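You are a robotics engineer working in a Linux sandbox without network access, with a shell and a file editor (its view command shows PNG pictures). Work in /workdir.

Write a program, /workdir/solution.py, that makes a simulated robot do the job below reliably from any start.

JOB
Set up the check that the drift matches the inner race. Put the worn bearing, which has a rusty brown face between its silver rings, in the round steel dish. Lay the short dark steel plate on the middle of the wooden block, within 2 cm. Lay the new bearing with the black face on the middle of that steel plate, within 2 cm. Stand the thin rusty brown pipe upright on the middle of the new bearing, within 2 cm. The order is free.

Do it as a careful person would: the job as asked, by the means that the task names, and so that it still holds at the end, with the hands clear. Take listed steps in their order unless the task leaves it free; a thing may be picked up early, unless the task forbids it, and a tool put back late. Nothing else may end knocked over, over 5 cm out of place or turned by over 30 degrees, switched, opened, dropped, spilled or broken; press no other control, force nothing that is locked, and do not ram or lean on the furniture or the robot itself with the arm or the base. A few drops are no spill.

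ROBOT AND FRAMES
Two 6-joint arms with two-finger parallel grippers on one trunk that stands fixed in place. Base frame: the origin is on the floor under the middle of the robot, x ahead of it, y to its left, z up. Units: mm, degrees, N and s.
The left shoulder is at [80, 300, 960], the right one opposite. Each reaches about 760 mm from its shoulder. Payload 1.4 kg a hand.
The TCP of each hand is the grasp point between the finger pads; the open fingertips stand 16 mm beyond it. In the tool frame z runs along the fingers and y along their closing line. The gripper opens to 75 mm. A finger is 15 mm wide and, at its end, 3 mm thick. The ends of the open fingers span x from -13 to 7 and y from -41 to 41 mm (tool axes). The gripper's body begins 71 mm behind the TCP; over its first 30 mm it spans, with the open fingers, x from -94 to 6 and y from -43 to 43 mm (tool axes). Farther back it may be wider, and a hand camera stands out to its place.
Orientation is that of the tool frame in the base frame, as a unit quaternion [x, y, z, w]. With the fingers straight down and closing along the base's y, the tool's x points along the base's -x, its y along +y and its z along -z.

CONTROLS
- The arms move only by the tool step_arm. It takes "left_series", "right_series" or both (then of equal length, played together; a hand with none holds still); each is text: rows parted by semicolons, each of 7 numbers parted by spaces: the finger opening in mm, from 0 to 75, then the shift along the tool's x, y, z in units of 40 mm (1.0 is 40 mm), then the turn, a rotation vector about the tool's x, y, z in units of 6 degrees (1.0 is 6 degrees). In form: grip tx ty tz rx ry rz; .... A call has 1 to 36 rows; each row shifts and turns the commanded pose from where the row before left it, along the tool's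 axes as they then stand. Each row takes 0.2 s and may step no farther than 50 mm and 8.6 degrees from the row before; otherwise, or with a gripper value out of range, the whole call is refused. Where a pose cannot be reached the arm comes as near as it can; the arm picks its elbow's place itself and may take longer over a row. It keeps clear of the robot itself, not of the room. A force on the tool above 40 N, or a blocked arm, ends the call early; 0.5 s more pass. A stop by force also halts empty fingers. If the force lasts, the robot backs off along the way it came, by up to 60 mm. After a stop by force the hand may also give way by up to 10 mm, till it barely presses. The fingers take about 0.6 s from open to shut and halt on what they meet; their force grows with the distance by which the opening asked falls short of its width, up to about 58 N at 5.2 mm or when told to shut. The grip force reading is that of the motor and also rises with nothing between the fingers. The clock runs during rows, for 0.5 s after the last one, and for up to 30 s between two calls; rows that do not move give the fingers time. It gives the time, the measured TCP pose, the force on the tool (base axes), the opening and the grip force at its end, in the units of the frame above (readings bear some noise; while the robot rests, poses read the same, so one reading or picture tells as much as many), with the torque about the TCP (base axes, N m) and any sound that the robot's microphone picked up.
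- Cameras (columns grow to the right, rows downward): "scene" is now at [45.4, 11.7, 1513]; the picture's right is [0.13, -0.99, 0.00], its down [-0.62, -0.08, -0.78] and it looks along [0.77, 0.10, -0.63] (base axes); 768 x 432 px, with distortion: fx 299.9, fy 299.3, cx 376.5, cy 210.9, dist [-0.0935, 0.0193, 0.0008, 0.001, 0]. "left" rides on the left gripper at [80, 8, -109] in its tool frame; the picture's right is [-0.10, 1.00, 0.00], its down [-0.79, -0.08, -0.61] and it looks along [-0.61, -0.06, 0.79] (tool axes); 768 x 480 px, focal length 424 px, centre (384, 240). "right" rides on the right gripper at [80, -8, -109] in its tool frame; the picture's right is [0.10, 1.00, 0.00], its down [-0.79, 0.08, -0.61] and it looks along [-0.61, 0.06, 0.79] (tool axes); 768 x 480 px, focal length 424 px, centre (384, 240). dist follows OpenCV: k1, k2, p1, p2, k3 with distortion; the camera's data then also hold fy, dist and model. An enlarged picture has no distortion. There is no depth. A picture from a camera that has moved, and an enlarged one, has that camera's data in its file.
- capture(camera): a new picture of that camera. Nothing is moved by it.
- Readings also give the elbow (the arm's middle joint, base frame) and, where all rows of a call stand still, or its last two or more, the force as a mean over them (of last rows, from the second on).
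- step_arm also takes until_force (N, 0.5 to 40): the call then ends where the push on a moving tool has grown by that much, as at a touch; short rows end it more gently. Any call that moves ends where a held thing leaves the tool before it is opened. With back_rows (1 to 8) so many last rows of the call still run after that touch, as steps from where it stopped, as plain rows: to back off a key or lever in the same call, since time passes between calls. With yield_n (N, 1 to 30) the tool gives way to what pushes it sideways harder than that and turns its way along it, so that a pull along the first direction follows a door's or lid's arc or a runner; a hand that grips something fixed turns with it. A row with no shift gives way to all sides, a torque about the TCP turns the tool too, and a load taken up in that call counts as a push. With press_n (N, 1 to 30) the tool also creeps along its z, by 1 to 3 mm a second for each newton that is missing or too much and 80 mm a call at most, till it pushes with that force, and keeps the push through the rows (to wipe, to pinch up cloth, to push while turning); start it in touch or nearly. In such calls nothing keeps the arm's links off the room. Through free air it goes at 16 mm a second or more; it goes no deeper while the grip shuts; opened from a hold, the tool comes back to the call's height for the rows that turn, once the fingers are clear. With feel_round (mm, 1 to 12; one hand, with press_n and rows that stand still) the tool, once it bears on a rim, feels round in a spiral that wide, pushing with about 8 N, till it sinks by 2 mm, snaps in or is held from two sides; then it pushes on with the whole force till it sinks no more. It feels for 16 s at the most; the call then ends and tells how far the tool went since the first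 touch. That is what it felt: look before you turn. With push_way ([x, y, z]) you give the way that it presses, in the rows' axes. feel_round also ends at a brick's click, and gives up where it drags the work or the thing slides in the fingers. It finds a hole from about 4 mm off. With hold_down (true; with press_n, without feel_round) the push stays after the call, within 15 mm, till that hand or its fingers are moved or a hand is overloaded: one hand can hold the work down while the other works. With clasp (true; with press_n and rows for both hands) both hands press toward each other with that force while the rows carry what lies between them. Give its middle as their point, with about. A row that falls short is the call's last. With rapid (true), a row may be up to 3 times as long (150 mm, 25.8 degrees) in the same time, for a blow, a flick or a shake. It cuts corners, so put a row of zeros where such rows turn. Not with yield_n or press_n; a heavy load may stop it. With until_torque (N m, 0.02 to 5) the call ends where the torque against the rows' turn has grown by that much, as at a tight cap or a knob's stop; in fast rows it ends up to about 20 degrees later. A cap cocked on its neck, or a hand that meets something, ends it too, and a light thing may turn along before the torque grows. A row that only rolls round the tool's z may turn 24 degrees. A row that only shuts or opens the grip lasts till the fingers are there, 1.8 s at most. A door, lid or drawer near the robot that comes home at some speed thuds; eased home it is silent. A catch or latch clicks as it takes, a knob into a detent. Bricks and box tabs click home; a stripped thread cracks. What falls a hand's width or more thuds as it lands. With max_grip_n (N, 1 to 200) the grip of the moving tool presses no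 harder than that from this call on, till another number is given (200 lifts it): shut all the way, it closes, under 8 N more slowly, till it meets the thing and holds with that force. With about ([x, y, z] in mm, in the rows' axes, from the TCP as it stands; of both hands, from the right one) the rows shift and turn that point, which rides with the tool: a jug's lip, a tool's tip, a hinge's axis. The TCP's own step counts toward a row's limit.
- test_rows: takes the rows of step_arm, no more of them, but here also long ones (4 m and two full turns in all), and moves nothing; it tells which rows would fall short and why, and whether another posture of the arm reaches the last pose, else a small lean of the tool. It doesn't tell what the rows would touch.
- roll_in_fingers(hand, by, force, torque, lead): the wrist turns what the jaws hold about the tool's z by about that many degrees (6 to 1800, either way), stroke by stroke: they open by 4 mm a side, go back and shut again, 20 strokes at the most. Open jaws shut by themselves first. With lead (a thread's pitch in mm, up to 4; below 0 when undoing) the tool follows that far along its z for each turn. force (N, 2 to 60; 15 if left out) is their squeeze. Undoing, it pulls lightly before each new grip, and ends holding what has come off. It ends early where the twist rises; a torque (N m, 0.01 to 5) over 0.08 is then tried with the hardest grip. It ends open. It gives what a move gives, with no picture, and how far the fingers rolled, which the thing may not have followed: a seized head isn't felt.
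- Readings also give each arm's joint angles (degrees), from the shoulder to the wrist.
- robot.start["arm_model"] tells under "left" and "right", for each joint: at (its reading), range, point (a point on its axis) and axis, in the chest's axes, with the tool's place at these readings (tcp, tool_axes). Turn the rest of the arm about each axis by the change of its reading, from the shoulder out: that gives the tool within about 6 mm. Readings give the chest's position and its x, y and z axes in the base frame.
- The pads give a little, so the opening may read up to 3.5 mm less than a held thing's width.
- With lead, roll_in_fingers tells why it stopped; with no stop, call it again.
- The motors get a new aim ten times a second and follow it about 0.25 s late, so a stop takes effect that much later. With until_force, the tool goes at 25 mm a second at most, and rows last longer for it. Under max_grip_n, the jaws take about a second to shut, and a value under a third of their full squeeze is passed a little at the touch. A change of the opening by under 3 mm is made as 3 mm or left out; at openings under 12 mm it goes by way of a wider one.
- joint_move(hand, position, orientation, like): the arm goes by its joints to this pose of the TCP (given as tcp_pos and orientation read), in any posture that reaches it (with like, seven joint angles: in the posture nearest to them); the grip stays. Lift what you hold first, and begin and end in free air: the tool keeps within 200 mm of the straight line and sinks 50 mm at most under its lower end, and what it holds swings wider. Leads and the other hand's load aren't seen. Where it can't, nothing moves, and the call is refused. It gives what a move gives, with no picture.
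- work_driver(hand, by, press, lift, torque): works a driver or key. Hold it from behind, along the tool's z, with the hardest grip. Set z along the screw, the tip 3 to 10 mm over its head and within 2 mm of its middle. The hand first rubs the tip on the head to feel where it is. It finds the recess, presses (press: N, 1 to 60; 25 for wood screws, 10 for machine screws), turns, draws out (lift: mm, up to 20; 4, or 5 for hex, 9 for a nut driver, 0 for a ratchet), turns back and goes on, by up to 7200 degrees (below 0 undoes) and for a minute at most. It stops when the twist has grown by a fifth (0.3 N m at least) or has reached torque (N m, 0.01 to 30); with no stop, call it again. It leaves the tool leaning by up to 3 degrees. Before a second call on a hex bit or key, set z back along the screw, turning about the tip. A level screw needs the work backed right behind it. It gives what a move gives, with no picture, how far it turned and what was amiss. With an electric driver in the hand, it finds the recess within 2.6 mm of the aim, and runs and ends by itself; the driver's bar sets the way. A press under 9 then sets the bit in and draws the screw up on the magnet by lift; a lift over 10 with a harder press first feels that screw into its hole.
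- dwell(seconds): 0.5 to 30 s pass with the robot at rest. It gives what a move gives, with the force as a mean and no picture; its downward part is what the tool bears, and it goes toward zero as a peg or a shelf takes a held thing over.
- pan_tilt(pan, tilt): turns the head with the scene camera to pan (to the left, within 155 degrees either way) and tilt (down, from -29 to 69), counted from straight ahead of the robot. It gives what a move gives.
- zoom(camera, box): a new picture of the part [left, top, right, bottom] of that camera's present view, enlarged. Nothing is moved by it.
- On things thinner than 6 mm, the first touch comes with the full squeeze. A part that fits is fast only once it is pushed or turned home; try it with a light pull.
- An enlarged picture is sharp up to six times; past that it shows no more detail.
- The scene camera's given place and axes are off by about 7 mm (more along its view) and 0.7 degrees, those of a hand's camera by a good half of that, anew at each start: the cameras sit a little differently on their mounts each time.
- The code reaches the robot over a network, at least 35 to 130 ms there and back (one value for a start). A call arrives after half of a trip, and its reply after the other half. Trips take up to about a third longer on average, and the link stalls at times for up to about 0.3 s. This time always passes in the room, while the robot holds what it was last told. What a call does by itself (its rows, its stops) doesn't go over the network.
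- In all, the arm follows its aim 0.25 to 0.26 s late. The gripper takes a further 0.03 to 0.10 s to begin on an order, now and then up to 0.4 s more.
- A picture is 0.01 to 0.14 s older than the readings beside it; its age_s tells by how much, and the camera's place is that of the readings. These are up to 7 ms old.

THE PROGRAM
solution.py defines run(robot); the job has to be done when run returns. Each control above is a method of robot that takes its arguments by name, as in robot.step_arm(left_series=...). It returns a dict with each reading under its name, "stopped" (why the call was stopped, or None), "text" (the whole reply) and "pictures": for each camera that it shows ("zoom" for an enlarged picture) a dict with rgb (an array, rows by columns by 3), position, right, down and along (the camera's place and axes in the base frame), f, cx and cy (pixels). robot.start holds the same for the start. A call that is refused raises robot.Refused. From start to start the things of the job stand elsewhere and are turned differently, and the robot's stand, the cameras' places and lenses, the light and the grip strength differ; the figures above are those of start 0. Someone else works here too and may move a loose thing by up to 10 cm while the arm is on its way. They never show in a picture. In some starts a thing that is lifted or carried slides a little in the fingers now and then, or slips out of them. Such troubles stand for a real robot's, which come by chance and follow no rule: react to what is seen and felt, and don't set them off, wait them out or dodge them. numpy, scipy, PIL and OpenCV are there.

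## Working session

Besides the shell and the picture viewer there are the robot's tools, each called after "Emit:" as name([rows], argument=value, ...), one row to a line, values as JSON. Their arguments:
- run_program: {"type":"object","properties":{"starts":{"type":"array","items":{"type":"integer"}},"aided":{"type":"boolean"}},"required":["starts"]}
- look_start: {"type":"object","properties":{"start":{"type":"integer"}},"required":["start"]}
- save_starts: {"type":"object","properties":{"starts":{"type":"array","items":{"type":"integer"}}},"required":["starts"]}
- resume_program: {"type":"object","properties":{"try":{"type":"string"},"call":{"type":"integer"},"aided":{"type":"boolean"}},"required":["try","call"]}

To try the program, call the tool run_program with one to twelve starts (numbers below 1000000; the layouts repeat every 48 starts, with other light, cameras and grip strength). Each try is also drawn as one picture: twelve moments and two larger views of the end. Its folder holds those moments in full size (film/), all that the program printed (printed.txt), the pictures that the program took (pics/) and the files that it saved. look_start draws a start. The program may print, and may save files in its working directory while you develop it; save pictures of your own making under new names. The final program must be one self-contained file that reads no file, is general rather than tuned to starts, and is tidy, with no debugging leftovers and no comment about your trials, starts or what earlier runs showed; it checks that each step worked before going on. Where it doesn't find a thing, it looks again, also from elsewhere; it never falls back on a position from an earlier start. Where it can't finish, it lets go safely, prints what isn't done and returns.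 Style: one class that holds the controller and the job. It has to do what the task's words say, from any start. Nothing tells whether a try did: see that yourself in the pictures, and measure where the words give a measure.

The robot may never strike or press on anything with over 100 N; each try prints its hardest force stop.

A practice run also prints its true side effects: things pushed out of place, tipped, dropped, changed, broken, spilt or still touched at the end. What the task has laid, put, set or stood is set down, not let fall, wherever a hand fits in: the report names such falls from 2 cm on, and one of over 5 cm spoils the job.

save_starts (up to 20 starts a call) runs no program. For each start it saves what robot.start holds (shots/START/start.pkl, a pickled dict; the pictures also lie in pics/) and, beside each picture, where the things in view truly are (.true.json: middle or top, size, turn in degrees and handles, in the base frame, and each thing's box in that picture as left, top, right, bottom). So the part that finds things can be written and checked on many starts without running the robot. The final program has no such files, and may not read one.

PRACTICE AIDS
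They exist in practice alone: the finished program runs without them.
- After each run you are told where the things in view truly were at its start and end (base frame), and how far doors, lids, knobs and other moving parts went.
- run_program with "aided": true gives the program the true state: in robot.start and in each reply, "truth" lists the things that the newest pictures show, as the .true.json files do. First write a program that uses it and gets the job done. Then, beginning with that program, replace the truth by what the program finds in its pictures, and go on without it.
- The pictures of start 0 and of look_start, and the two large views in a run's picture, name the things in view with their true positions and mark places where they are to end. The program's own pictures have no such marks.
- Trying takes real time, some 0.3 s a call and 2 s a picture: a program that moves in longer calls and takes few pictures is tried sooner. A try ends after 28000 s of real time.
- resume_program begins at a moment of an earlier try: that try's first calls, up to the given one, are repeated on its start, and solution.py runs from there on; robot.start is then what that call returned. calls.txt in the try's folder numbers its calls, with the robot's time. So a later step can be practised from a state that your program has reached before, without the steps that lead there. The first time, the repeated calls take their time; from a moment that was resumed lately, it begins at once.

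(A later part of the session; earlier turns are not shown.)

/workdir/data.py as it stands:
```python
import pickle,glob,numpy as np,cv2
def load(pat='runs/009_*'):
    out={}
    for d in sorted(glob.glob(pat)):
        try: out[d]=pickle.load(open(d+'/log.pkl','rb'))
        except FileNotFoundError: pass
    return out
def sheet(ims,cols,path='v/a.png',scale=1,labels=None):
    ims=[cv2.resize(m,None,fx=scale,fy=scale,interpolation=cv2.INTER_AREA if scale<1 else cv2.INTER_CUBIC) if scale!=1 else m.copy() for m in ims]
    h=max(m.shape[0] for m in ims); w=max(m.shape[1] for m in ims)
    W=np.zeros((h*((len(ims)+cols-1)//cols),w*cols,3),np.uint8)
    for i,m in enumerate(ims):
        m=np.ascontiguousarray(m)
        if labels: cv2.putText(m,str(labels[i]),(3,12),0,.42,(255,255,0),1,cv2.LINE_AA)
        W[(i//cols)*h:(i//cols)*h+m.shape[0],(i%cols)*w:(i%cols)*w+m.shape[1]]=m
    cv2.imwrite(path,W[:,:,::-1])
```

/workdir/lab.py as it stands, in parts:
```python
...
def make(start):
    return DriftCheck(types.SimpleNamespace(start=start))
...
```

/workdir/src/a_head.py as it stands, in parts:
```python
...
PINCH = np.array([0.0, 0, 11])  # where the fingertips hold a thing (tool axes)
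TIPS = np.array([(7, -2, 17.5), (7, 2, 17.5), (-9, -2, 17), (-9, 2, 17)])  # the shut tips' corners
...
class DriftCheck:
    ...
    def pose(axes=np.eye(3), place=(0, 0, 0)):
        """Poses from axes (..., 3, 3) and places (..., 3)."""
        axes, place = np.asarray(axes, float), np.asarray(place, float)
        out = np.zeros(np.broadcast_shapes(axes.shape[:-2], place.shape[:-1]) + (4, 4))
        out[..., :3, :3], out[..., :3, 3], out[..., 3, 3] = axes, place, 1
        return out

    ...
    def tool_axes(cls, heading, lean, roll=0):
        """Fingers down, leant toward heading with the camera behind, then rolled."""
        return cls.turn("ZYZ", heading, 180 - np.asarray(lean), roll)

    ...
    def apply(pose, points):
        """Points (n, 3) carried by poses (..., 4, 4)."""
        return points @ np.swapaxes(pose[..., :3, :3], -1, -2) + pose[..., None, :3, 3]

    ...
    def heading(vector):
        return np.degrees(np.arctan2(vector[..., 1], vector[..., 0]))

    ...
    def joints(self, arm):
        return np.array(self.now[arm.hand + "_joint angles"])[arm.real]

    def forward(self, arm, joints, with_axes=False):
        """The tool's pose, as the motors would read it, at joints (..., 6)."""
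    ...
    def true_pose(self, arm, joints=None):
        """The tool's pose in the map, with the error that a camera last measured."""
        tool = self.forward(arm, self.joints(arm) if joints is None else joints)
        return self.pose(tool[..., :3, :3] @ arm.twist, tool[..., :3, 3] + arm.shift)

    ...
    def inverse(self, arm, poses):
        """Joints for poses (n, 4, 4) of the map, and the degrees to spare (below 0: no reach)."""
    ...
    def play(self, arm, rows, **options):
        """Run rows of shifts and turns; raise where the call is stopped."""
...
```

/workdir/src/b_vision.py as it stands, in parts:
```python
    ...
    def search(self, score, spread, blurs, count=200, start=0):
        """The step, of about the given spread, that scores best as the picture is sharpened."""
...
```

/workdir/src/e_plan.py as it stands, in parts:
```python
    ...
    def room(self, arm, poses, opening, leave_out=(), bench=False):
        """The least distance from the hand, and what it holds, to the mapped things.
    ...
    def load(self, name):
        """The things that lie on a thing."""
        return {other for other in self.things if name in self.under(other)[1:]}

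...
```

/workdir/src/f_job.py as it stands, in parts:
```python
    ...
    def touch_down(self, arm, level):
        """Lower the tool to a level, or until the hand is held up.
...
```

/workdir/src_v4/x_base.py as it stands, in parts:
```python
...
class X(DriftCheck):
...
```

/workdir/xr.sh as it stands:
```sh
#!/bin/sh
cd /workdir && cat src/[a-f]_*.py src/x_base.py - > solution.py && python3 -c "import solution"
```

View /workdir/v/s.png

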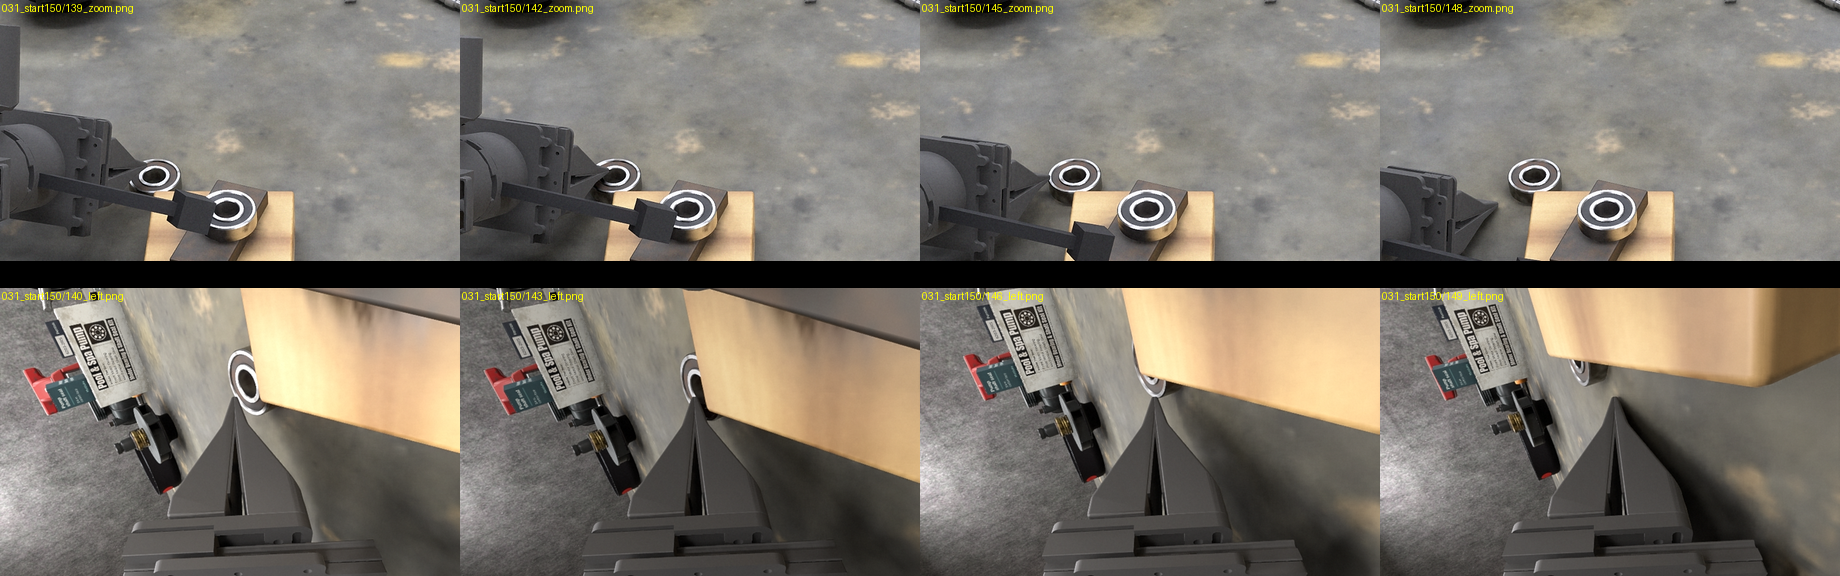

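```bash
cd /workdir && sh xr.sh <<'EOF'
def run(robot):
    s=X(robot,'left'); arm=s.arm
    def look(tag,pic=True):
        r=robot.zoom(camera="scene", box=[300,120,400,190]) if pic else {}
        T={a['name']:a for a in r.get('truth') or [] if 'centre' in a}
        print(tag,np.array(s.now['left_tcp_pos']),s.joints(arm),'F',s.now['left_contact_force'],T.get('worn bearing',{}).get('centre'))
    s.note=lambda w,*a: print(w,*np.round(a[1:],1))
    s.touch_down(arm,860); look('touched')
    axes=s.true_pose(arm)[:3,:3]; shift=np.array([-61.3,51.4,0]); L=80
    for k in range(3):
        rows=np.zeros((6,6)); rows[:,:3]=shift/L*30@axes/40/6
        s.play(arm,rows,press_n=6,push_way=(-axes[2]).tolist()); look('drag')
EOF
```

```text
(no output)
```

Emit:
resume_program(try="030_start150", call=111, aided=true)

```text
start 150: the program ran to its end; ended at 214 s after 9 calls; force stops 0; side effects: none; picture: runs/032_start150/film.png
truly, at the start (base frame, mm): worn bearing middle [699.0, 203.0, 866.0], turned 59.0 degrees; short press plate middle [544.0, -1.0, 866.0], turned -90.0 degrees; hardwood block top [670.0, 75.0, 898.0], turned -90.0 degrees; new bearing middle [622.0, 215.0, 866.0], turned 4.0 degrees; steel drift pipe middle [574.0, -176.0, 872.0], turned -85.0 degrees; new bearing inner race middle [622.0, 215.0, 866.0], turned to 0.0 degrees (shut 0.0, open 360.0); steel parts dish middle [639.0, 399.0, 881.0], turned -77.0 degrees; worn bearing inner race middle [699.0, 203.0, 866.0], turned to 0.0 degrees (shut 0.0, open 360.0); hardwood block middle [670.0, 75.0, 879.0], turned -90.0 degrees
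truly, at the end (base frame, mm): worn bearing middle [760.0, 133.0, 866.0], turned 66.0 degrees; short press plate middle [666.0, 74.0, 904.0], turned -19.0 degrees; hardwood block top [670.0, 75.0, 898.0], turned -90.0 degrees; new bearing middle [668.0, 69.0, 916.0], turned -7.0 degrees; steel drift pipe middle [574.0, -176.0, 872.0], turned -85.0 degrees; worn bearing inner race middle [760.0, 133.0, 866.0], turned to 0.0 degrees (shut 0.0, open 360.0); hardwood block middle [670.0, 75.0, 879.0], turned -90.0 degrees; new bearing inner race middle [668.0, 69.0, 916.0], turned to -0.0 degrees (shut 0.0, open 360.0); steel parts dish middle [639.0, 399.0, 881.0], turned -77.0 degrees; pump impeller middle [1014.0, 234.0, 904.0], turned -90.0 degrees; worn shaft seal middle [1014.0, 234.0, 912.0], turned -90.0 degrees; long nut driver middle [798.0, 487.0, 871.0], turned -90.0 degrees; small spacer middle [1010.0, -18.0, 863.0], turned -76.0 degrees; repair kit box middle [1085.0, 111.0, 900.0], turned -93.0 degrees; repair kit box lid middle [1081.0, 111.0, 940.0], turned to -0.0 degrees (shut 0.0, open 150.0); shaft seal box middle [1088.0, 150.0, 967.0], turned -99.0 degrees
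truly, parts that move: new bearing inner race turns from 0 (shut) to 360 (open) degrees: 0 at the start, 0 to 0 on the way, -0 at the end; worn bearing inner race turns from 0 (shut) to 360 (open) degrees: 0 at the start, 0 to 0 on the way, 0 at the end; repair kit box lid turns from 0 (shut) to 150 (open) degrees: -0 at the start, -0 to -0 on the way, -0 at the end; bearing box lid turns from 0 (shut) to 150 (open) degrees: -0 at the start, -0 to -0 on the way, -0 at the end
touch 21.0 7.3 860.0
touch 12.0 1.1 860.0
touched [758.6 144.5 875.6] [ 7.8 72.5 37.  15.7 84.7 85.3] F [-13.1, 2.5, 2.6] [762.0, 132.0, 866.0]
drag [746.6 161.6 873.8] [ 6.2 64.7 56.2  0.5 83.2 85.2] F [8.3, -1.5, 2.9] [760.0, 133.0, 866.0]
drag [726.1 171.8 861.5] [ 5.2 60.2 69.4 -9.7 81.5 83.9] F [9.1, -2.2, 1.8] [760.0, 133.0, 866.0]
drag [708.3 186.2 859.7] [  3.5  56.5  79.6 -18.5  79.3  82.8] F [8.8, -4.2, 3.2] [760.0, 133.0, 866.0]
```

```bash
cd /workdir && cat > t8.py <<'EOF'
from lab import *
J=make(pickle.load(open('shots/6/start.pkl','rb'))); arm=J.arms[0]; J.edge=535
print(arm.points[:2], arm.range.T)
o=arm.points[0].copy(); o[2]=0; u=np.array([767,132,0])-o; R0=np.linalg.norm(u); u/=R0; print('R0',R0)
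def limit(lean,roll,tip,height,need):
    ax=J.tool_axes(J.heading(u),lean,roll); R=np.arange(600,860,2.)
    P=J.pose(ax,o+np.outer(R,u)-ax@tip); P[:,2,3]=height-(J.apply(J.pose(ax),TIPS)[:,2]).min()
    q,sp=J.inverse(arm,P); room=J.room(arm,P[:1],0)[0]; ok=sp>need
    return '%d(%d)'%(R[ok].max() if ok.any() else 0,room)
for need in (5,1,-.5):
  print('spare',need)
  print(' grasp',[(l,limit(l,0,PINCH,860,need)) for l in (45,48,51,54)])
  print(' hook0',[(l,limit(l,0,np.array([7,0,17.5]),869,need)) for l in (48,51,54,57)])
for roll in (30,45,60,90): print(' roll',roll,[(l,limit(l,roll,np.array([7,0,17.5]),869,5)) for l in (51,55,60,65,70,75)])
for e in (20,16,14,12,10,5,2):
    q=np.array([0,70,e,30,90,0.]); T,p,a=J.forward(arm,q,True); print(e,np.linalg.norm(p[3]-p[1]).round(1),end='; ')
EOF
python3 t8.py; grep -l DRAG runs/0*/log.txt | head -20
```

```text
[[ 59.9 300.1 919.1]
 [ 79.9 300.1 960. ]] [[-148.  -88.    2.  -88.    2. -118.]
 [ 173.  118.  175.   88.  178.  118.]]
R0 726.8067280921387
spare 5
 grasp [(45, '666(25)'), (48, '678(18)'), (51, '690(10)'), (54, '702(2)')]
 hook0 [(48, '676(27)'), (51, '690(19)'), (54, '702(11)'), (57, '712(2)')]
spare 1
 grasp [(45, '668(25)'), (48, '680(18)'), (51, '692(10)'), (54, '704(2)')]
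 hook0 [(48, '678(27)'), (51, '690(19)'), (54, '702(11)'), (57, '714(2)')]
spare -0.5
 grasp [(45, '668(25)'), (48, '680(18)'), (51, '692(10)'), (54, '704(2)')]
 hook0 [(48, '678(27)'), (51, '692(19)'), (54, '704(11)'), (57, '714(2)')]
 roll 30 [(51, '694(21)'), (55, '710(11)'), (60, '728(-2)'), (65, '744(-17)'), (70, '758(-31)'), (75, '770(-45)')]
 roll 45 [(51, '700(28)'), (55, '714(19)'), (60, '732(7)'), (65, '748(-6)'), (70, '760(-20)'), (75, '772(-33)')]
 roll 60 [(51, '706(32)'), (55, '722(26)'), (60, '738(17)'), (65, '752(7)'), (70, '764(-4)'), (75, '774(-17)')]
 roll 90 [(51, '726(27)'), (55, '738(20)'), (60, '752(11)'), (65, '764(2)'), (70, '772(-5)'), (75, '780(-14)')]
20 515.4; 16 516.1; 14 516.2; 12 516.1; 10 515.9; 5 514.7; 2 513.5; runs/018_start15/log.txt
runs/018_start21/log.txt
runs/018_start39/log.txt
runs/020_start111/log.txt
runs/026_start115/log.txt
runs/027_start118/log.txt
runs/027_start123/log.txt
runs/028_start124/log.txt
runs/029_start130/log.txt
runs/029_start135/log.txt
runs/030_start139/log.txt
runs/030_start150/log.txt
runs/030_start171/log.txt
```

```bash
cd /workdir && cat > dr.py <<'EOF'
import re,sys,glob,numpy as np
for f in sys.argv[1:]:
    L=open(f).read().split('\n')
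    for i,l in enumerate(L):
        if 'DRAG' in l:
            n=l.split()[3]; g=lambda s: np.array(re.search(n+r' -?\d\.\d\d \[(.*?)\]',s).group(1).split(),float)[:2]
            b=[x for x in L[:i] if ' survey ' in x][-1]; j=[k for k in range(i,len(L)) if ' survey ' in L[k]][0]
            cl=[re.sub(r'\s+',' ',x[x.index('err'):]) for x in L[i:j] if 'closing' in x]
            try: print(f[5:17],n,l.split()[4],g(b),'ask',re.search(r'array\((.*?)\)',l).group(1).replace(' ',''),'got',g(L[j])-g(b),re.sub(r'\] \[.*q','] q',cl[0]) if cl else '')
            except Exception as e: print(f,'?')
EOF
python3 dr.py $(grep -l DRAG runs/0*/log.txt | grep -v start150)
```

```text
018_start15/ worn left [702.  11.] ask [-45.,0.,0.] got [-24.   2.] err [-1.3 -0.4 2.8] q [20 69 35 21 86 46]
018_start21/ pipe right [ 711. -243.] ask [-69.3,-40.,0.] got [-23. -15.] err [ 0.3 -1.8 6.1] q [ 6 56 52 20 93 2]
018_start21/ pipe right [ 688. -258.] ask [-52.,-30.,0.] got [-38. -26.] err [-0.8 0.4 2.3] q [ 5 55 52 29 91 1]
018_start21/ pipe right [ 650. -284.] ask [-30.,0.,0.] got [-14. -10.] err [1.7 0.2 4.7] q [ 3 38 88 0 92 1]
018_start21/ pipe right [ 636. -294.] ask [-30.,0.,0.] got [-16.  -9.] err [-0.5 -0.3 1.5] q [ 4 36 92 -2 96 2]
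018_start21/ pipe right [ 620. -303.] ask [-15.,-26.,0.] got [-29. -29.] err [-1.3 0.6 1.9] q [ 0 52 49 50 89 0]
018_start39/ worn right [696. -73.] ask [-80.,0.,0.] got [0. 0.] 
018_start39/ worn right [696. -73.] ask [-80.,0.,0.] got [0. 0.] 
018_start39/ worn right [696. -73.] ask [-80.,0.,0.] got [-15.   4.] err [-0.7 0.3 1.4] q [ 25 67 37 19 97 -29]
018_start39/ worn right [681. -69.] ask [-45.,0.,0.] got [-28.   1.] err [-0.6 1.4 5.2] q [ 26 60 52 12 96 -43]
020_start111 worn left [719. -15.] ask [-39.,22.5,0.] got [-42.  20.] err [-0.1 -0.1 3.1] q [ 28 64 44 15 92 -41]
026_start115 pipe right [ 634. -374.] ask [-95.3,55.,0.] got [-5.  2.] err [ 3.8 -0.3 6.2] q [-7 46 63 31 95 1]
027_start118 worn left [715.  69.] ask [-39.,22.5,0.] got [-32.  27.] err [-0.3 0.4 6.8] q [17 73 27 25 96 47]
027_start123 worn left [685.  24.] ask [-30.,0.,0.] got [-26.   7.] err [-0.8 0.5 2.4] q [23 62 46 16 97 31]
028_start124 plate right [ 526. -188.] ask [-19.2,16.1,0.] got [-8. 10.] err [-1.5 0.5 1.2] q [15 43 59 59 91 2]
029_start130 worn left [681.  56.] ask [-12.5,21.7,0.] got [-14.  23.] err [-1.9 1.5 5.8] q [ 22 62 47 15 90 -27]
029_start135 worn right [721. -51.] ask [-80.,0.,0.] got [-70.   1.] err [0.9 0.9 2.8] q [ 27 70 32 24 104 -38]
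030_start139 new left [553. 225.] ask [-25.,0.,0.] got [-16.   1.] err [-0.3 -0.1 3.8] q [10 46 54 60 91 3]
030_start171 worn left [697.  35.] ask [-25.,0.,0.] got [-30.   0.] err [-0.3 -0.2 3.2] q [ 30 67 38 21 105 -38]
```

```bash
cd /workdir && ls && wc -l src/*.py && cat mk.sh rs.sh && cat src/e_plan.py
```

```text
an1.py
an2.py
an3.py
an4.py
chk.py
data.py
dev.py
dr.py
ed.py
f1.txt
f2.txt
feas.py
fing.py
fing2.py
fing3.py
kin.py
lab.py
lg.sh
loc.pkl
loc.py
loc2.py
mk.sh
mont.py
pics
rs.sh
runs
sd.py
sd2.py
sd3.py
sd4.py
sd5.py
sd6.py
shots
solution.py
src
src_v1
src_v2
src_v3
src_v4
st.sh
start0
sv.py
sz.py
t1.py
t2.py
t3.py
t4.py
t5.py
t6.py
t7.py
t8.py
tab.py
v
xr.sh
  321 src/a_head.py
  148 src/b_vision.py
  139 src/c_hand.py
   54 src/collect.py
  230 src/d_scene.py
  254 src/e_plan.py
  304 src/f_job.py
   15 src/x_base.py
   38 src/x_touch.py
   68 src/z_dev.py
 1571 total
cd /workdir && cat src/[a-f]_*.py src/z_dev.py > solution.py && python3 -m pyflakes solution.py 2>/dev/null; python3 -c "import solution"
#!/bin/sh
# rs.sh "python lines run on J before J.run()" : build a resume version
cd /workdir && (cat src/[a-f]_*.py; sed -e '/^def run(robot):/,$d' src/z_dev.py; grep '^MODEL' src/x_base.py; cat <<EOT
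def run(robot):
    import builtins
    st=dict(robot.start); st['arm_model']=MODEL
    st['pictures']={h:robot.capture(camera=h)['pictures'][h] for h in HANDS}
    class R:
        start=st; Refused=robot.Refused
        def __getattr__(s,k): return getattr(robot,k)
    J=Dev(R())
    global print
    print=lambda *a,**k: builtins.print(*a,**k) if k else (builtins.print(*a),J.log('PRINT',*a))
    $1
    try: J.run()
    except Exception: J.log(traceback.format_exc()); builtins.print(traceback.format_exc()[-600:])
EOT
) > solution.py && python3 -c "import solution"

    # ---------------------------------------------------------------- planning

    def room(self, arm, poses, opening, leave_out=(), bench=False):
        """The least distance from the hand, and what it holds, to the mapped things.

        The fingers and their load may touch the things in leave_out, and the bench unless it is
        asked for; the rest of the hand may touch nothing."""
        fingers, rest = self.hand_points(opening)
        if arm.held:
            fingers = np.vstack([fingers, self.apply(arm.hold, self.hull(arm.held))])
        fingers, rest = self.apply(poses, fingers), self.apply(poses, rest)
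        gaps = [rest[..., 2] - BENCH] + ([fingers[..., 2] - BENCH] if bench else [])
        for name in self.things:
            gaps.append(self.distance(name, rest))
            if name not in leave_out:
                gaps.append(self.distance(name, fingers))
        return np.min([gap.min(-1) for gap in gaps], 0)

    def rate(self, arm, poses, opening, leave_out, margin=2.5):
        """Joints for tool poses that are come down to from above, and a cost (inf: no way)."""
        joints, spare = self.inverse(arm, poses)
        cost = np.full(len(poses), np.inf)
        ok = spare > 2 * margin
        if ok.any():
            room = np.min([self.room(arm, self.true_pose(arm, joints[ok] - lift * SHOULDER),
                                     opening, leave_out) for lift in (0, 2)], 0)
            cost[ok] = np.where(room < margin - 3, np.inf,
                                np.maximum(0, 18 - room) ** 2 / 15
                                + np.maximum(0, 22 - spare[ok]) ** 2 / 40
                                + np.abs(joints[ok, 4] - 90) / 30 + np.abs(joints[ok, 5]) / 60)
        return joints, cost

    @staticmethod
    def opening_for(name):
        return 2 * (HALF[name][1] + (13 if name == "pipe" else PLAY))

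    def holds(self, name):
        """The ways to hold a thing, as its poses in the tool's axes, and a cost for each.

        In each, the fingertips reach down to what the thing lies on."""
        if name == "pipe":
            heading, lean, along = np.hstack([self.grid((0, 180), range(-30, 46, 15), [0]),
                                              self.grid([0], range(-40, -19, 5), [-32]),
                                              self.grid([180], (20, 30, 40), [-32])])
        elif name == "plate":
            heading, lean, along = self.grid((0, 180), range(12, 52, 3), (-14, 0, 14))
        else:
            heading, lean, along = self.grid([0], range(15, 52, 3), [0])
        thing = self.resting(name, 0.0, 0.0, 0.0, floor=0)
        axes = self.tool_axes(heading, lean)
        tools = self.pose(axes, np.outer(along, (1, 0, 0)) - axes @ PINCH)
        tools[:, 2, 3] -= self.apply(tools, TIPS)[..., 2].min(1)
        cost = np.abs(along) / (12 if name == "pipe" else 4) + np.abs(lean) / 25
        return np.linalg.inv(tools) @ thing, cost

    def alike(self, name, pose):
        """Poses that do as well as this one, or nearly, for the fingers; and a cost for each."""
        if name == "pipe" and pose[2, 2] < 0.5:
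            skew, spin = self.grid((-24, -12, 0, 12, 24), (-12, -6, 0, 6, 12))
            return (self.pose(self.turn("Z", skew) @ pose[:3, :3] @ self.turn("Z", spin), pose[:3, 3]),
                    np.abs(skew) / 1.5 + spin ** 2 / 50)
        if name == "plate":
            yaw, aside = self.grid((-8, 0, 8), (-3, 0, 3))
            return (pose @ self.pose(self.turn("Z", yaw), np.outer(aside, (0, 1, 0))),
                    np.abs(yaw) / 2 + np.abs(aside))
        yaw = np.arange(0, 360, 10)
        return pose @ self.pose(self.turn("Z", yaw)), np.zeros(len(yaw))

    def grasps(self, name, holds):
        """The poses by which a mapped thing may be taken, and their cost with each hold."""
        poses, extra = self.alike(name, self.things[name])
        extra = extra[:, None] + np.zeros(len(holds))
        if name == "pipe" and poses[0, 2, 2] < 0.5:
            # Fingers that stand askew turn the pipe as they close; that works at its middle.
            pinches = (poses[:, None] @ np.linalg.inv(holds) @ (*PINCH, 1))[..., :3]
            aside = (pinches - self.place(name)) @ self.things[name][:3, 1]
            extra[np.abs(aside) > 4] = np.inf
        return poses, extra

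    def goals(self, arm, name, beyond=0):
        """The poses at which a thing may be set down for the job, and a cost for each.

        For more reach it may come a little toward the arm, and meet its place edge first.
        A plan puts them farther away, by beyond, to keep some reach in hand."""
        support = self.things[GOAL[name]]
        toward = arm.points[0] - support[:3, 3]
        if name == "new":
            toward = support[:3, 0] * (support[:3, 0] @ toward)
        toward = toward * (1, 1, 0) / np.hypot(*toward[:2])
        most_shift, most_tilt = LEEWAY[name]
        shift, tilt, yaw = self.grid((0, 0.5, 1), (-1, -0.5, 0, 0.5, 1), range(0, 360, 10))
        x, y, _ = (support[:3, 3] + np.outer(shift * most_shift, toward)).T
        poses = self.resting(name, x, y, yaw, upright=True)
        poses[:, :3, 3] -= beyond * toward
        poses[:, 2, 3] += HALF[name][0] * np.radians(np.abs(tilt) * most_tilt)
        return poses @ self.pose(self.turn("Y", tilt * most_tilt)), 10 * shift ** 2 + 6 * np.abs(tilt)

    def reach(self, arm, name, choices, holds, leave_out, margin=2.5):
        """Tool poses, joints and costs for each choice of a thing's pose and each hold."""
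        poses, extra = choices
        tools = (poses[:, None] @ np.linalg.inv(holds)).reshape(-1, 4, 4)
        joints, cost = self.rate(arm, tools, self.opening_for(name), leave_out, margin)
        return tools, joints, cost.reshape(len(poses), -1) + extra.reshape(len(poses), -1)

    def goal_costs(self, arm, name, holds):
        """The cost of setting a thing down in its place with each hold."""
        cost, beyond = np.zeros(len(holds)), 0
        if name == "pipe":  # the hand's camera has to look down on the pipe's foot
            foot = self.apply(np.linalg.inv(arm.mount) @ holds, -np.diag(HALF[name])[2:])[:, 0]
            slope = np.degrees(np.arcsin(-holds[:, 2, 2]))
            in_sight = (holds[:, 0, 2] < 0) & (foot[:, 1] / foot[:, 2] > -0.48) & (slope > 15)
            cost, beyond = np.where(in_sight, np.maximum(0, 30 - slope), np.inf), 14
        fit = np.isfinite(cost)
        cost[fit] += self.reach(arm, name, self.goals(arm, name, beyond), holds[fit],
                                self.may_touch(name, GOAL[name]))[2].min(0)
        return cost

    def is_free(self, name, poses, gap, rim=25):
        """Whether a thing at these poses is gap from the others, and rim from the bench's edge."""
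        points = np.concatenate([self.apply(poses, self.hull(name)), poses[:, None, :3, 3]], 1)
        free = points[..., 0].min(1) > self.edge + rim
        for other in self.things.keys() - {name}:
            free &= self.distance(other, points).min(1) > gap
            free &= np.linalg.norm(poses[:, :2, 3] - self.place(other)[:2], axis=1) > HALF[other][1]
        return free

    def free_spots(self, name):
        """Resting poses on the free parts of the bench."""
        yaws = {"pipe": range(0, 360, 10), "plate": range(0, 180, 20)}.get(name, [0])
        x, y, yaw = self.grid(self.edge + np.array([45, 70, 95, 120]), range(-400, 401, 50), yaws)
        spots = self.resting(name, x, y, yaw, floor=BENCH)
        return spots[self.is_free(name, spots, 25)]

    def at_spots(self, name, spots):
        """The poses that put a thing just as it lies at each of these spots; none costs anything."""
        poses = np.concatenate([poses[extra == 0] for poses, extra in
                                (self.alike(name, spot) for spot in spots)])
        return poses, np.zeros(len(poses))

    def spot_costs(self, name, spots, holds):
        """The cost of having a thing at each spot, by arm, spot and hold."""
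        choices = self.at_spots(name, spots)
        costs = [self.reach(arm, name, choices, holds, (name,))[2] for arm in self.arms]
        return np.reshape(costs, (len(self.arms), len(spots), -1, len(holds))).min(2)

    def plan(self, name, ready):
        """A thing's next move: its cost, the arm, each hold's cost, and a spot (None: its goal).

        Where no one hold serves both ends, the thing goes by way of free spots, for new holds.
        A thing whose place isn't ready only goes to a free spot."""
        holds, effort = self.holds(name)
        effort = effort + self.random.uniform(0, 3 * self.mishaps[name], len(holds))
        take = effort + [self.reach(arm, name, self.grasps(name, holds), holds,
                                    self.under(name))[2].min(0) for arm in self.arms]
        give, spot = np.full(take.shape, np.inf), None
        if ready:
            give = np.array([self.goal_costs(arm, name, holds) for arm in self.arms])
        if (take + give).min() > 30 and np.isfinite(take).any():
            spots = self.free_spots(name)
            there = self.spot_costs(name, spots, holds)
            onward = give if ready else np.zeros(take.shape)
            for _ in range(3):
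                from_spot = REGRASP + (there + (onward + effort)[:, None]).min((0, 2))
                onward = np.minimum(onward, (there + from_spot[:, None]).min(1))
            from_spot += np.linalg.norm(spots[:, :3, 3] - self.place(name), axis=1) / 40
            total = (take[:, None] + there + from_spot[:, None]).min((0, 2))
            best = np.argmin(total)
            if total[best] < (take + give).min():
                give, spot = there[:, best] + from_spot[best], spots[best]
        hand = np.argmin((take + give).min(1))
        return SimpleNamespace(name=name, cost=(take + give).min(), arm=self.arms[hand],
                               onward=effort + give[hand], spot=spot, stuck=take.min() > 40)

    def choose(self, arm, name, choices, holds, leave_out, onward=0):
        """The tool's pose, the joints and the hold for the best of a thing's poses and holds."""
        tools, joints, cost = self.reach(arm, name, choices, holds, leave_out, margin=0.5)
        cost = (cost + onward).ravel() + np.abs(joints - self.joints(arm)).sum(1) / 50
        best = np.argmin(cost)
        if not np.isfinite(cost[best]):
            arm.onto = None
            raise RuntimeError(f"the {arm.hand} hand has no way to go on with the {name}")
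        return tools[best], joints[best], holds[best % len(holds)]

    def plan_drag(self, name):
        """A way to draw a thing to where it can be taken: cost, arm, fingertip pose and shift.

        A tumbled thing is drawn by its upper edge, the way that lays it flat."""
        way, length = self.grid(range(0, 360, 20), (25, 45, 60, 80, 110))
        ways, pose = self.turn("Z", way)[:, :, 0], self.things[name]
        flat, shifts = self.at_rest(name, pose), ways * length[:, None]
        flat[2, 3] = self.resting(name, 0, 0, 0, floor=BENCH)[2, 3]
        spots, halfway = (self.pose(place=part * shifts) @ flat for part in (1, 0.5))
        if self.is_tumbled(name, pose):
            downhill = ways @ pose[:3, 2] / np.hypot(*pose[:2, 2]) * np.sign(pose[2, 2])
            free = (np.abs(downhill) if abs(pose[2, 2]) < 0.25 else downhill) > 0.8
            free &= self.is_free(name, spots, 0, 28 - HALF[name][0])
        else:
            free = self.is_free(name, spots, 10) & self.is_free(name, halfway, 0)
        best = SimpleNamespace(name=name, cost=np.inf)
        if not free.any():
            return best
        shifts, after = shifts[free], self.spot_costs(name, spots[free], self.holds(name)[0])
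        after = np.minimum(after, 100) if self.is_tumbled(name, pose) else after
        points = self.apply(pose, self.hull(name))
        top = points[points[:, 2] > points[:, 2].max() - 3].mean(0)
        for arm in self.arms:
            toward = top - arm.points[0]
            swing, lean, roll = self.grid(range(-30, 31, 10), range(20, 71, 5), range(-90, 91, 15))
            axes = self.tool_axes(self.heading(toward) + swing, lean, roll)
            tips = axes @ TIPS.T
            lowest = tips[np.arange(len(tips)), :, tips[:, 2].argmin(1)]
            tools = self.pose(axes, top - lowest - 3 * toward / np.linalg.norm(toward))
            first = self.rate(arm, tools, 0, (name,))[1] + np.abs(roll) / 30
            tools, first = tools[np.argsort(first)[:30]], np.sort(first)[:30]
            ends = (self.pose(place=shifts)[:, None] @ tools).reshape(-1, 4, 4)
            last = self.rate(arm, ends, 0, (name,))[1].reshape(len(shifts), -1)
            cost = first + last + (after.min((0, 2)) + np.linalg.norm(shifts, axis=1) / 8)[:, None]
            shift, tool = np.unravel_index(np.argmin(cost), cost.shape)
            if cost.min() < best.cost:
                best = SimpleNamespace(name=name, cost=cost.min(), arm=arm, tool=tools[tool],
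                                       shift=shifts[shift])
        return best

    @staticmethod
    def may_touch(name, onto):
        """What the fingers may come close to as they set a thing down."""
        return (name,) if onto in (None, "dish") else (name, onto)

    def foot(self, name):
        """The point straight under a thing's middle, on what it lies on."""
        return np.r_[self.place(name)[:2], self.apply(self.things[name], self.hull(name))[:, 2].min()]

    def under(self, name):
        """A thing, and the things that it lies on."""
        below = self.foot(name) - (0, 0, 2)
        return (name, *(other for other in self.things if self.distance(other, below) < 0))

    def load(self, name):
        """The things that lie on a thing."""
        return {other for other in self.things if name in self.under(other)[1:]}

    def view_joints(self, arm, joints, back, up, pitch=0):
        """Joints that draw the hand back from a pose, raise and pitch it, for its camera to look."""
        tool = self.true_pose(arm, joints) @ self.pose(self.turn("Y", pitch))
        behind = tool[:3, 0] * 0.6 - tool[:3, 2] * 0.8
        behind[2] = 0
        tool[:3, 3] += back * behind / np.linalg.norm(behind)
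        for height in (up, up / 2, 0):
            higher, spare = self.inverse(arm, self.pose(place=(0, 0, height)) @ tool[None])
            if spare[0] > 3:
                joints = higher[0]
                break
        return self.raised(arm, joints, up - height)
```

```bash
cd /workdir && cat src/f_job.py
```

```text
    # ---------------------------------------------------------------- handling

    def gap(self, arm):
        return self.now[arm.hand + "_finger_gap"]

    def check_grip(self, arm):
        if arm.held and self.gap(arm) < 8:
            raise RuntimeError(f"the {arm.held} has left the {arm.hand} hand")

    def sight(self, arm, target=None, doubt=0, helper=None):
        """Look from the hand: find its place beside the target, and check its hold."""
        view = self.hand_view(arm)
        self.check_grip(arm)
        if target and not self.locate(arm, view, target, doubt):
            raise RuntimeError(f"the {target} isn't seen where it was")
        if helper and (side := self.side_view(helper, arm)):
            self.see_lean(arm, [view, side])
        elif arm.held:
            self.see_hold(arm, view)

    def hover(self, arm, joints, height):
        above = self.raised(arm, joints, height)
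        self.settle(arm, self.true_pose(arm, above), (1.5, 1.5, 4), 4)

    def approach(self, arm, name, choose):
        """Bring the hand just over a thing, looking from afar and from near by.

        Each look changes the map, so choose gives the tool's pose and the joints anew."""
        self.travel(arm, self.view_joints(arm, choose()[1], 45, 65))
        self.sight(arm, name, min(1.4, 0.8 + 0.2 * self.mishaps[name]))
        self.travel(arm, self.raised(arm, choose()[1], 40), 12)
        self.hover(arm, choose()[1], 32)
        self.sight(arm, name, 0.3)
        choice = choose()
        self.hover(arm, choice[1], 24)
        return choice

    def touch_down(self, arm, level):
        """Lower the tool to a level, or until the hand is held up.

        The command may run ahead by some slack; most of it where the shoulder has yet to start."""
        slack = 28 if arm.held else 17
        while slack > 0 and (gap := self.true_pose(arm)[2, 3] - level) > 1.5:
            asked = min(gap + 3, slack + 4)
            gone = -self.lift(arm, -asked, 4)
            slack = 8 if gone > 5 else slack - (asked - gone)
            self.note("touch", arm, asked, gone, level)

    def pick(self, arm, name, onward):
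        """Take a thing up; onward is what each of its holds will cost later on."""
        holds = self.holds(name)[0]
        arm.opening = self.opening_for(name)
        tool, _, hold = self.approach(arm, name, lambda: self.choose(
            arm, name, self.grasps(name, holds), holds, self.under(name), onward))
        self.lift(arm, 0.8 * (tool - self.true_pose(arm))[2, 3], 5)
        self.settle(arm, tool, (2, 2, 2))
        if self.place(name)[2] < BENCH + 15:
            self.touch_down(arm, tool[2, 3] - (6 if name == "pipe" else 3))
        self.note("closing", arm, tool)
        there = self.true_pose(arm)
        if there[2, 3] > tool[2, 3] + 7:
            raise RuntimeError(f"the fingers were held up above the {name}")
        if not -5 < self.grip(arm, 0) - 2 * HALF[name][1] < 3:
            self.grip(arm, self.opening_for(name))
            raise RuntimeError(f"the fingers didn't close on the {name}")
        there[2, 3] = tool[2, 3]
        arm.held, arm.hold = name, hold.copy()
        self.fallen.discard(name)
        arm.hold[::2, 3] = (np.linalg.inv(there) @ self.things.pop(name))[::2, 3]
        self.rise(arm, 25)
        self.sight(arm)

    def drag(self, arm, name, tool, shift):
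        """Draw a thing over the bench with the shut fingertips on its top."""
        contact = tool[:3, 3] - self.place(name)

        def choose():
            tool[:3, 3] = self.place(name) + contact
            joints, spare = self.inverse(arm, tool[None])
            if spare[0] < 0:
                raise RuntimeError(f"the {name} is out of the {arm.hand} hand's reach")
            return tool, joints[0]

        arm.opening = 30.0
        self.approach(arm, name, choose)
        self.grip(arm, 0)
        self.lift(arm, 0.7 * (tool - self.true_pose(arm))[2, 3], 5)
        self.settle(arm, self.pose(place=(0, 0, 4)) @ tool, (2, 2, 3))
        self.note("closing", arm, tool)
        axes, length = self.true_pose(arm)[:3, :3], np.linalg.norm(shift)
        rows = np.zeros((10 + int(length / 5), 6))  # it presses first; the arm trails by 20 mm
        rows[5:, :3] = shift * (1 + 20 / length) @ axes / 40 / (len(rows) - 5)
        self.play(arm, rows, press_n=6, push_way=(-axes[2]).tolist())
        self.note("closing", arm, tool)
        self.rise(arm, 35)

    def let_go(self, arm):
        """Open the fingers and take the hand away; from the standing pipe, gently and backward."""
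        self.check_grip(arm)
        name, arm.held = arm.held, None
        self.things[name] = self.at_rest(name, self.true_pose(arm) @ arm.hold)
        if name == "pipe" and self.things[name][2, 2] > 0.5:
            self.grip(arm, 0, force=2)
            self.grip(arm, self.gap(arm) + 4, force=2)
            self.note("released", arm, name)
            self.grip(arm, 75)
            back = self.true_pose(arm) @ self.pose(place=np.outer(np.linspace(0, -70, 8), (0, 0, 1)))
            self.follow(arm, self.inverse(arm, back)[0], 7)
        else:
            self.grip(arm, self.opening_for(name))
            self.note("released", arm, name)
        self.rise(arm, 35)

    def aim(self, arm):
        """The tool's pose and the joints that set the held thing down in its place."""
        return self.choose(arm, arm.held, self.goals(arm, arm.held), arm.hold[None],
                           self.may_touch(arm.held, GOAL[arm.held]))[:2]

    def lower(self, arm, deeper=0):
        tool, joints = self.aim(arm)
        self.hover(arm, joints, 13)
        self.note("hover", arm, tool)
        self.touch_down(arm, tool[2, 3] - deeper)

    def put(self, arm):
        """Set the held thing down in its place for the job."""
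        name = arm.held
        if name == "pipe":
            step_back = 90, 25, 43 - np.degrees(np.arcsin(-arm.hold[2, 2]))
        else:
            step_back = 55, 50
        self.travel(arm, self.view_joints(arm, self.aim(arm)[1], *step_back))
        self.sight(arm, "dish" if name == "worn" else "block", min(1.4, 0.9 + 0.2 * self.mishaps[name]))
        self.travel(arm, self.raised(arm, self.aim(arm)[1], 35), 15)
        self.hover(arm, self.aim(arm)[1], 20)
        if name == "pipe":
            self.stand(arm)
        elif name == "worn":
            self.lower(arm, 4)
        else:
            self.sight(arm, "block", 0.3)
            self.lower(arm)
        self.let_go(arm)

    def stand(self, arm):
        """Set the pipe on the new bearing until it is seen to stand true, with its weight on it."""
        helper = self.arms[1 - HANDS.index(arm.hand)]
        helper = helper if self.watch(helper, arm) else None
        self.sight(arm, "new", 0.3, helper)
        for allowed in (3.5, 4, 4.5, 5, 5.5):
            self.hover(arm, self.aim(arm)[1], 20)
            self.sight(arm, "new", 0.3, helper)
            self.lower(arm)
            self.move(arm, self.joints(arm) + PIPE_SAG, 3)
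            self.sight(arm, "new", 0.3, helper)
            if self.unsteadiness(arm) < allowed:
                return
            self.move(arm, self.joints(arm) - PIPE_SAG, 3)
            self.rise(arm, 22)
        raise RuntimeError("the pipe wouldn't stand true")

    def unsteadiness(self, arm):
        """How far the held pipe's foot is from its place (mm), plus its lean (degrees).

        Sideways counts less, as the opening fingers keep the pipe from rocking that way."""
        tool = self.true_pose(arm)
        pipe = tool @ arm.hold
        foot = pipe[:3, 3] - HALF["pipe"][2] * pipe[:3, 2] - self.place("new") - (0, 0, HALF["new"][2])
        ahead = self.turn("Z", self.heading(tool[:3, 2]))
        astray = np.abs(foot @ ahead)
        astray[:2] += np.degrees(np.abs(pipe[:3, 2] @ ahead))[:2]
        self.note("stands", arm, foot @ ahead, pipe[:3, 2] @ ahead, ahead)
        return np.linalg.norm(astray * (1, 0.6, 0.6))

    def put_aside(self, arm, spot=None):
        """Lay the held thing on this spot of the bench, or on the best of the free ones."""
        name = arm.held
        choices = self.at_spots(name, self.free_spots(name)) if spot is None else self.alike(name, spot)
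        tool, joints, _ = self.choose(arm, name, choices, arm.hold[None], (name,))
        self.travel(arm, self.raised(arm, joints, 35), 15)
        self.hover(arm, joints, 16)
        self.note("hover", arm, tool)
        self.touch_down(arm, tool[2, 3] - 10)
        self.let_go(arm)

    def set_down(self, arm):
        """Lower the held thing where the hand waits, until it rests, and let go of it."""
        self.park(arm)
        self.touch_down(arm, BENCH)
        self.let_go(arm)

    # ---------------------------------------------------------------- the job

    def is_placed(self, name):
        """Whether a thing is seen in its place. One that is hard to take again has more leeway."""
        if name not in self.things or GOAL[name] not in self.things:
            return False
        off_middle = np.linalg.norm((self.place(name) - self.place(GOAL[name]))[:2])
        if name == "worn":
            return off_middle < 60
        allowed = 18 if name == "pipe" or self.load(name) else 14
        return (off_middle < allowed and GOAL[name] in self.under(name)
                and self.things[name][2, 2] > 0.995)

    def undone(self):
        """The things that aren't in their places, or lie on one that isn't."""
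        undone = []
        for name in GOAL:
            if GOAL[name] in undone or not self.is_placed(name):
                undone.append(name)
        return undone

    def is_ready(self, name):
        """Whether a thing's place is ready for it."""
        onto = GOAL[name]
        return onto in self.things and onto not in self.undone() and not self.load(onto) - {name}

    def recover(self):
        """After a mishap: open a hand that has lost its hold, and raise the hands."""
        for arm in self.arms:
            if arm.held and self.gap(arm) < 8:
                self.fallen.add(arm.held)
                self.grip(arm, self.opening_for(arm.held))
                arm.held = None
            if np.abs(self.joints(arm) - PARK).max() > 8:
                self.rise(arm, 35)

    def next_move(self):
        """Map the bench and make the next move; return whether there was one to make."""
        self.survey()
        for arm in self.arms:
            if arm.held:
                self.note("still holding", arm.held)
                self.busy_with, arm.tries = arm.held, arm.tries + 1
                if arm.tries < 3 and arm.onto and self.is_ready(arm.held):
                    self.put(arm)
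                elif arm.tries < 5:
                    self.put_aside(arm)
                else:
                    self.set_down(arm)
                return True
        for arm in self.arms:
            if not arm.mount_errors and "block" in self.things:
                self.look_at(arm, self.place("block"), 90, 130)
                self.park(arm)
        free = [name for name in self.undone() if name in self.things and not self.load(name)
                and self.moves[name] < MOST_MOVES]
        astray = [name for name in free if self.foot(name)[2] > BENCH + 5]
        ready = [name for name in free if name not in astray and self.is_ready(name)]
        # What lies astray on another thing goes first; the pipe goes last, as it is easily upset.
        for names in ([] if self.missing() else astray, set(ready) - {"pipe"}, set(ready) & {"pipe"}):
            if self.move_one(sorted(names)):
                return True
        return False

    def move_one(self, names):
        """Move the one of these things that is easiest to move; return whether one could be."""
        moves = [self.plan(name, self.is_ready(name)) for name in names]
        if not any(np.isfinite(move.cost) for move in moves):
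            moves = [self.plan_drag(move.name) for move in moves
                     if move.stuck and self.foot(move.name)[2] < BENCH + 5]
        move = min(moves, key=lambda move: move.cost + 10 * self.mishaps[move.name], default=None)
        if move is None or not np.isfinite(move.cost):
            return False
        self.note("move", move)
        arm, self.busy_with = move.arm, move.name
        self.moves[move.name] += 1
        if hasattr(move, "shift"):
            self.drag(arm, move.name, move.tool, move.shift)
            return True
        arm.onto, arm.tries = GOAL[move.name] if move.spot is None else None, 0
        self.pick(arm, move.name, move.onward)
        if arm.onto:
            self.put(arm)
        else:
            self.put_aside(arm, move.spot)
        return True

    def attempt(self, step):
        """Return what a step returns. Where it goes wrong, tell so, recover and return True."""
        try:
            return step()
        except (RuntimeError, self.robot.Refused) as trouble:
            print(f"Looking again: {trouble}.")
            self.mishaps[self.busy_with] += 1
        with suppress(RuntimeError, self.robot.Refused):
            self.recover()
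        return True

    def wind_up(self):
        """Empty the hands, take them out of the way and look at the result."""
        for arm in self.arms:
            if arm.held:
                self.set_down(arm)
        self.survey()

    def run(self):
        """Do the job, one checked move after another."""
        self.attempt(self.recover)
        if all(self.attempt(self.next_move) for _ in range(MOST_MOVES * len(GOAL))):
            all(self.attempt(self.wind_up) for _ in range(3))
        for name in self.undone():
            print(f"Not done: the {name} isn't seen in its place on the {GOAL[name]}.")
```

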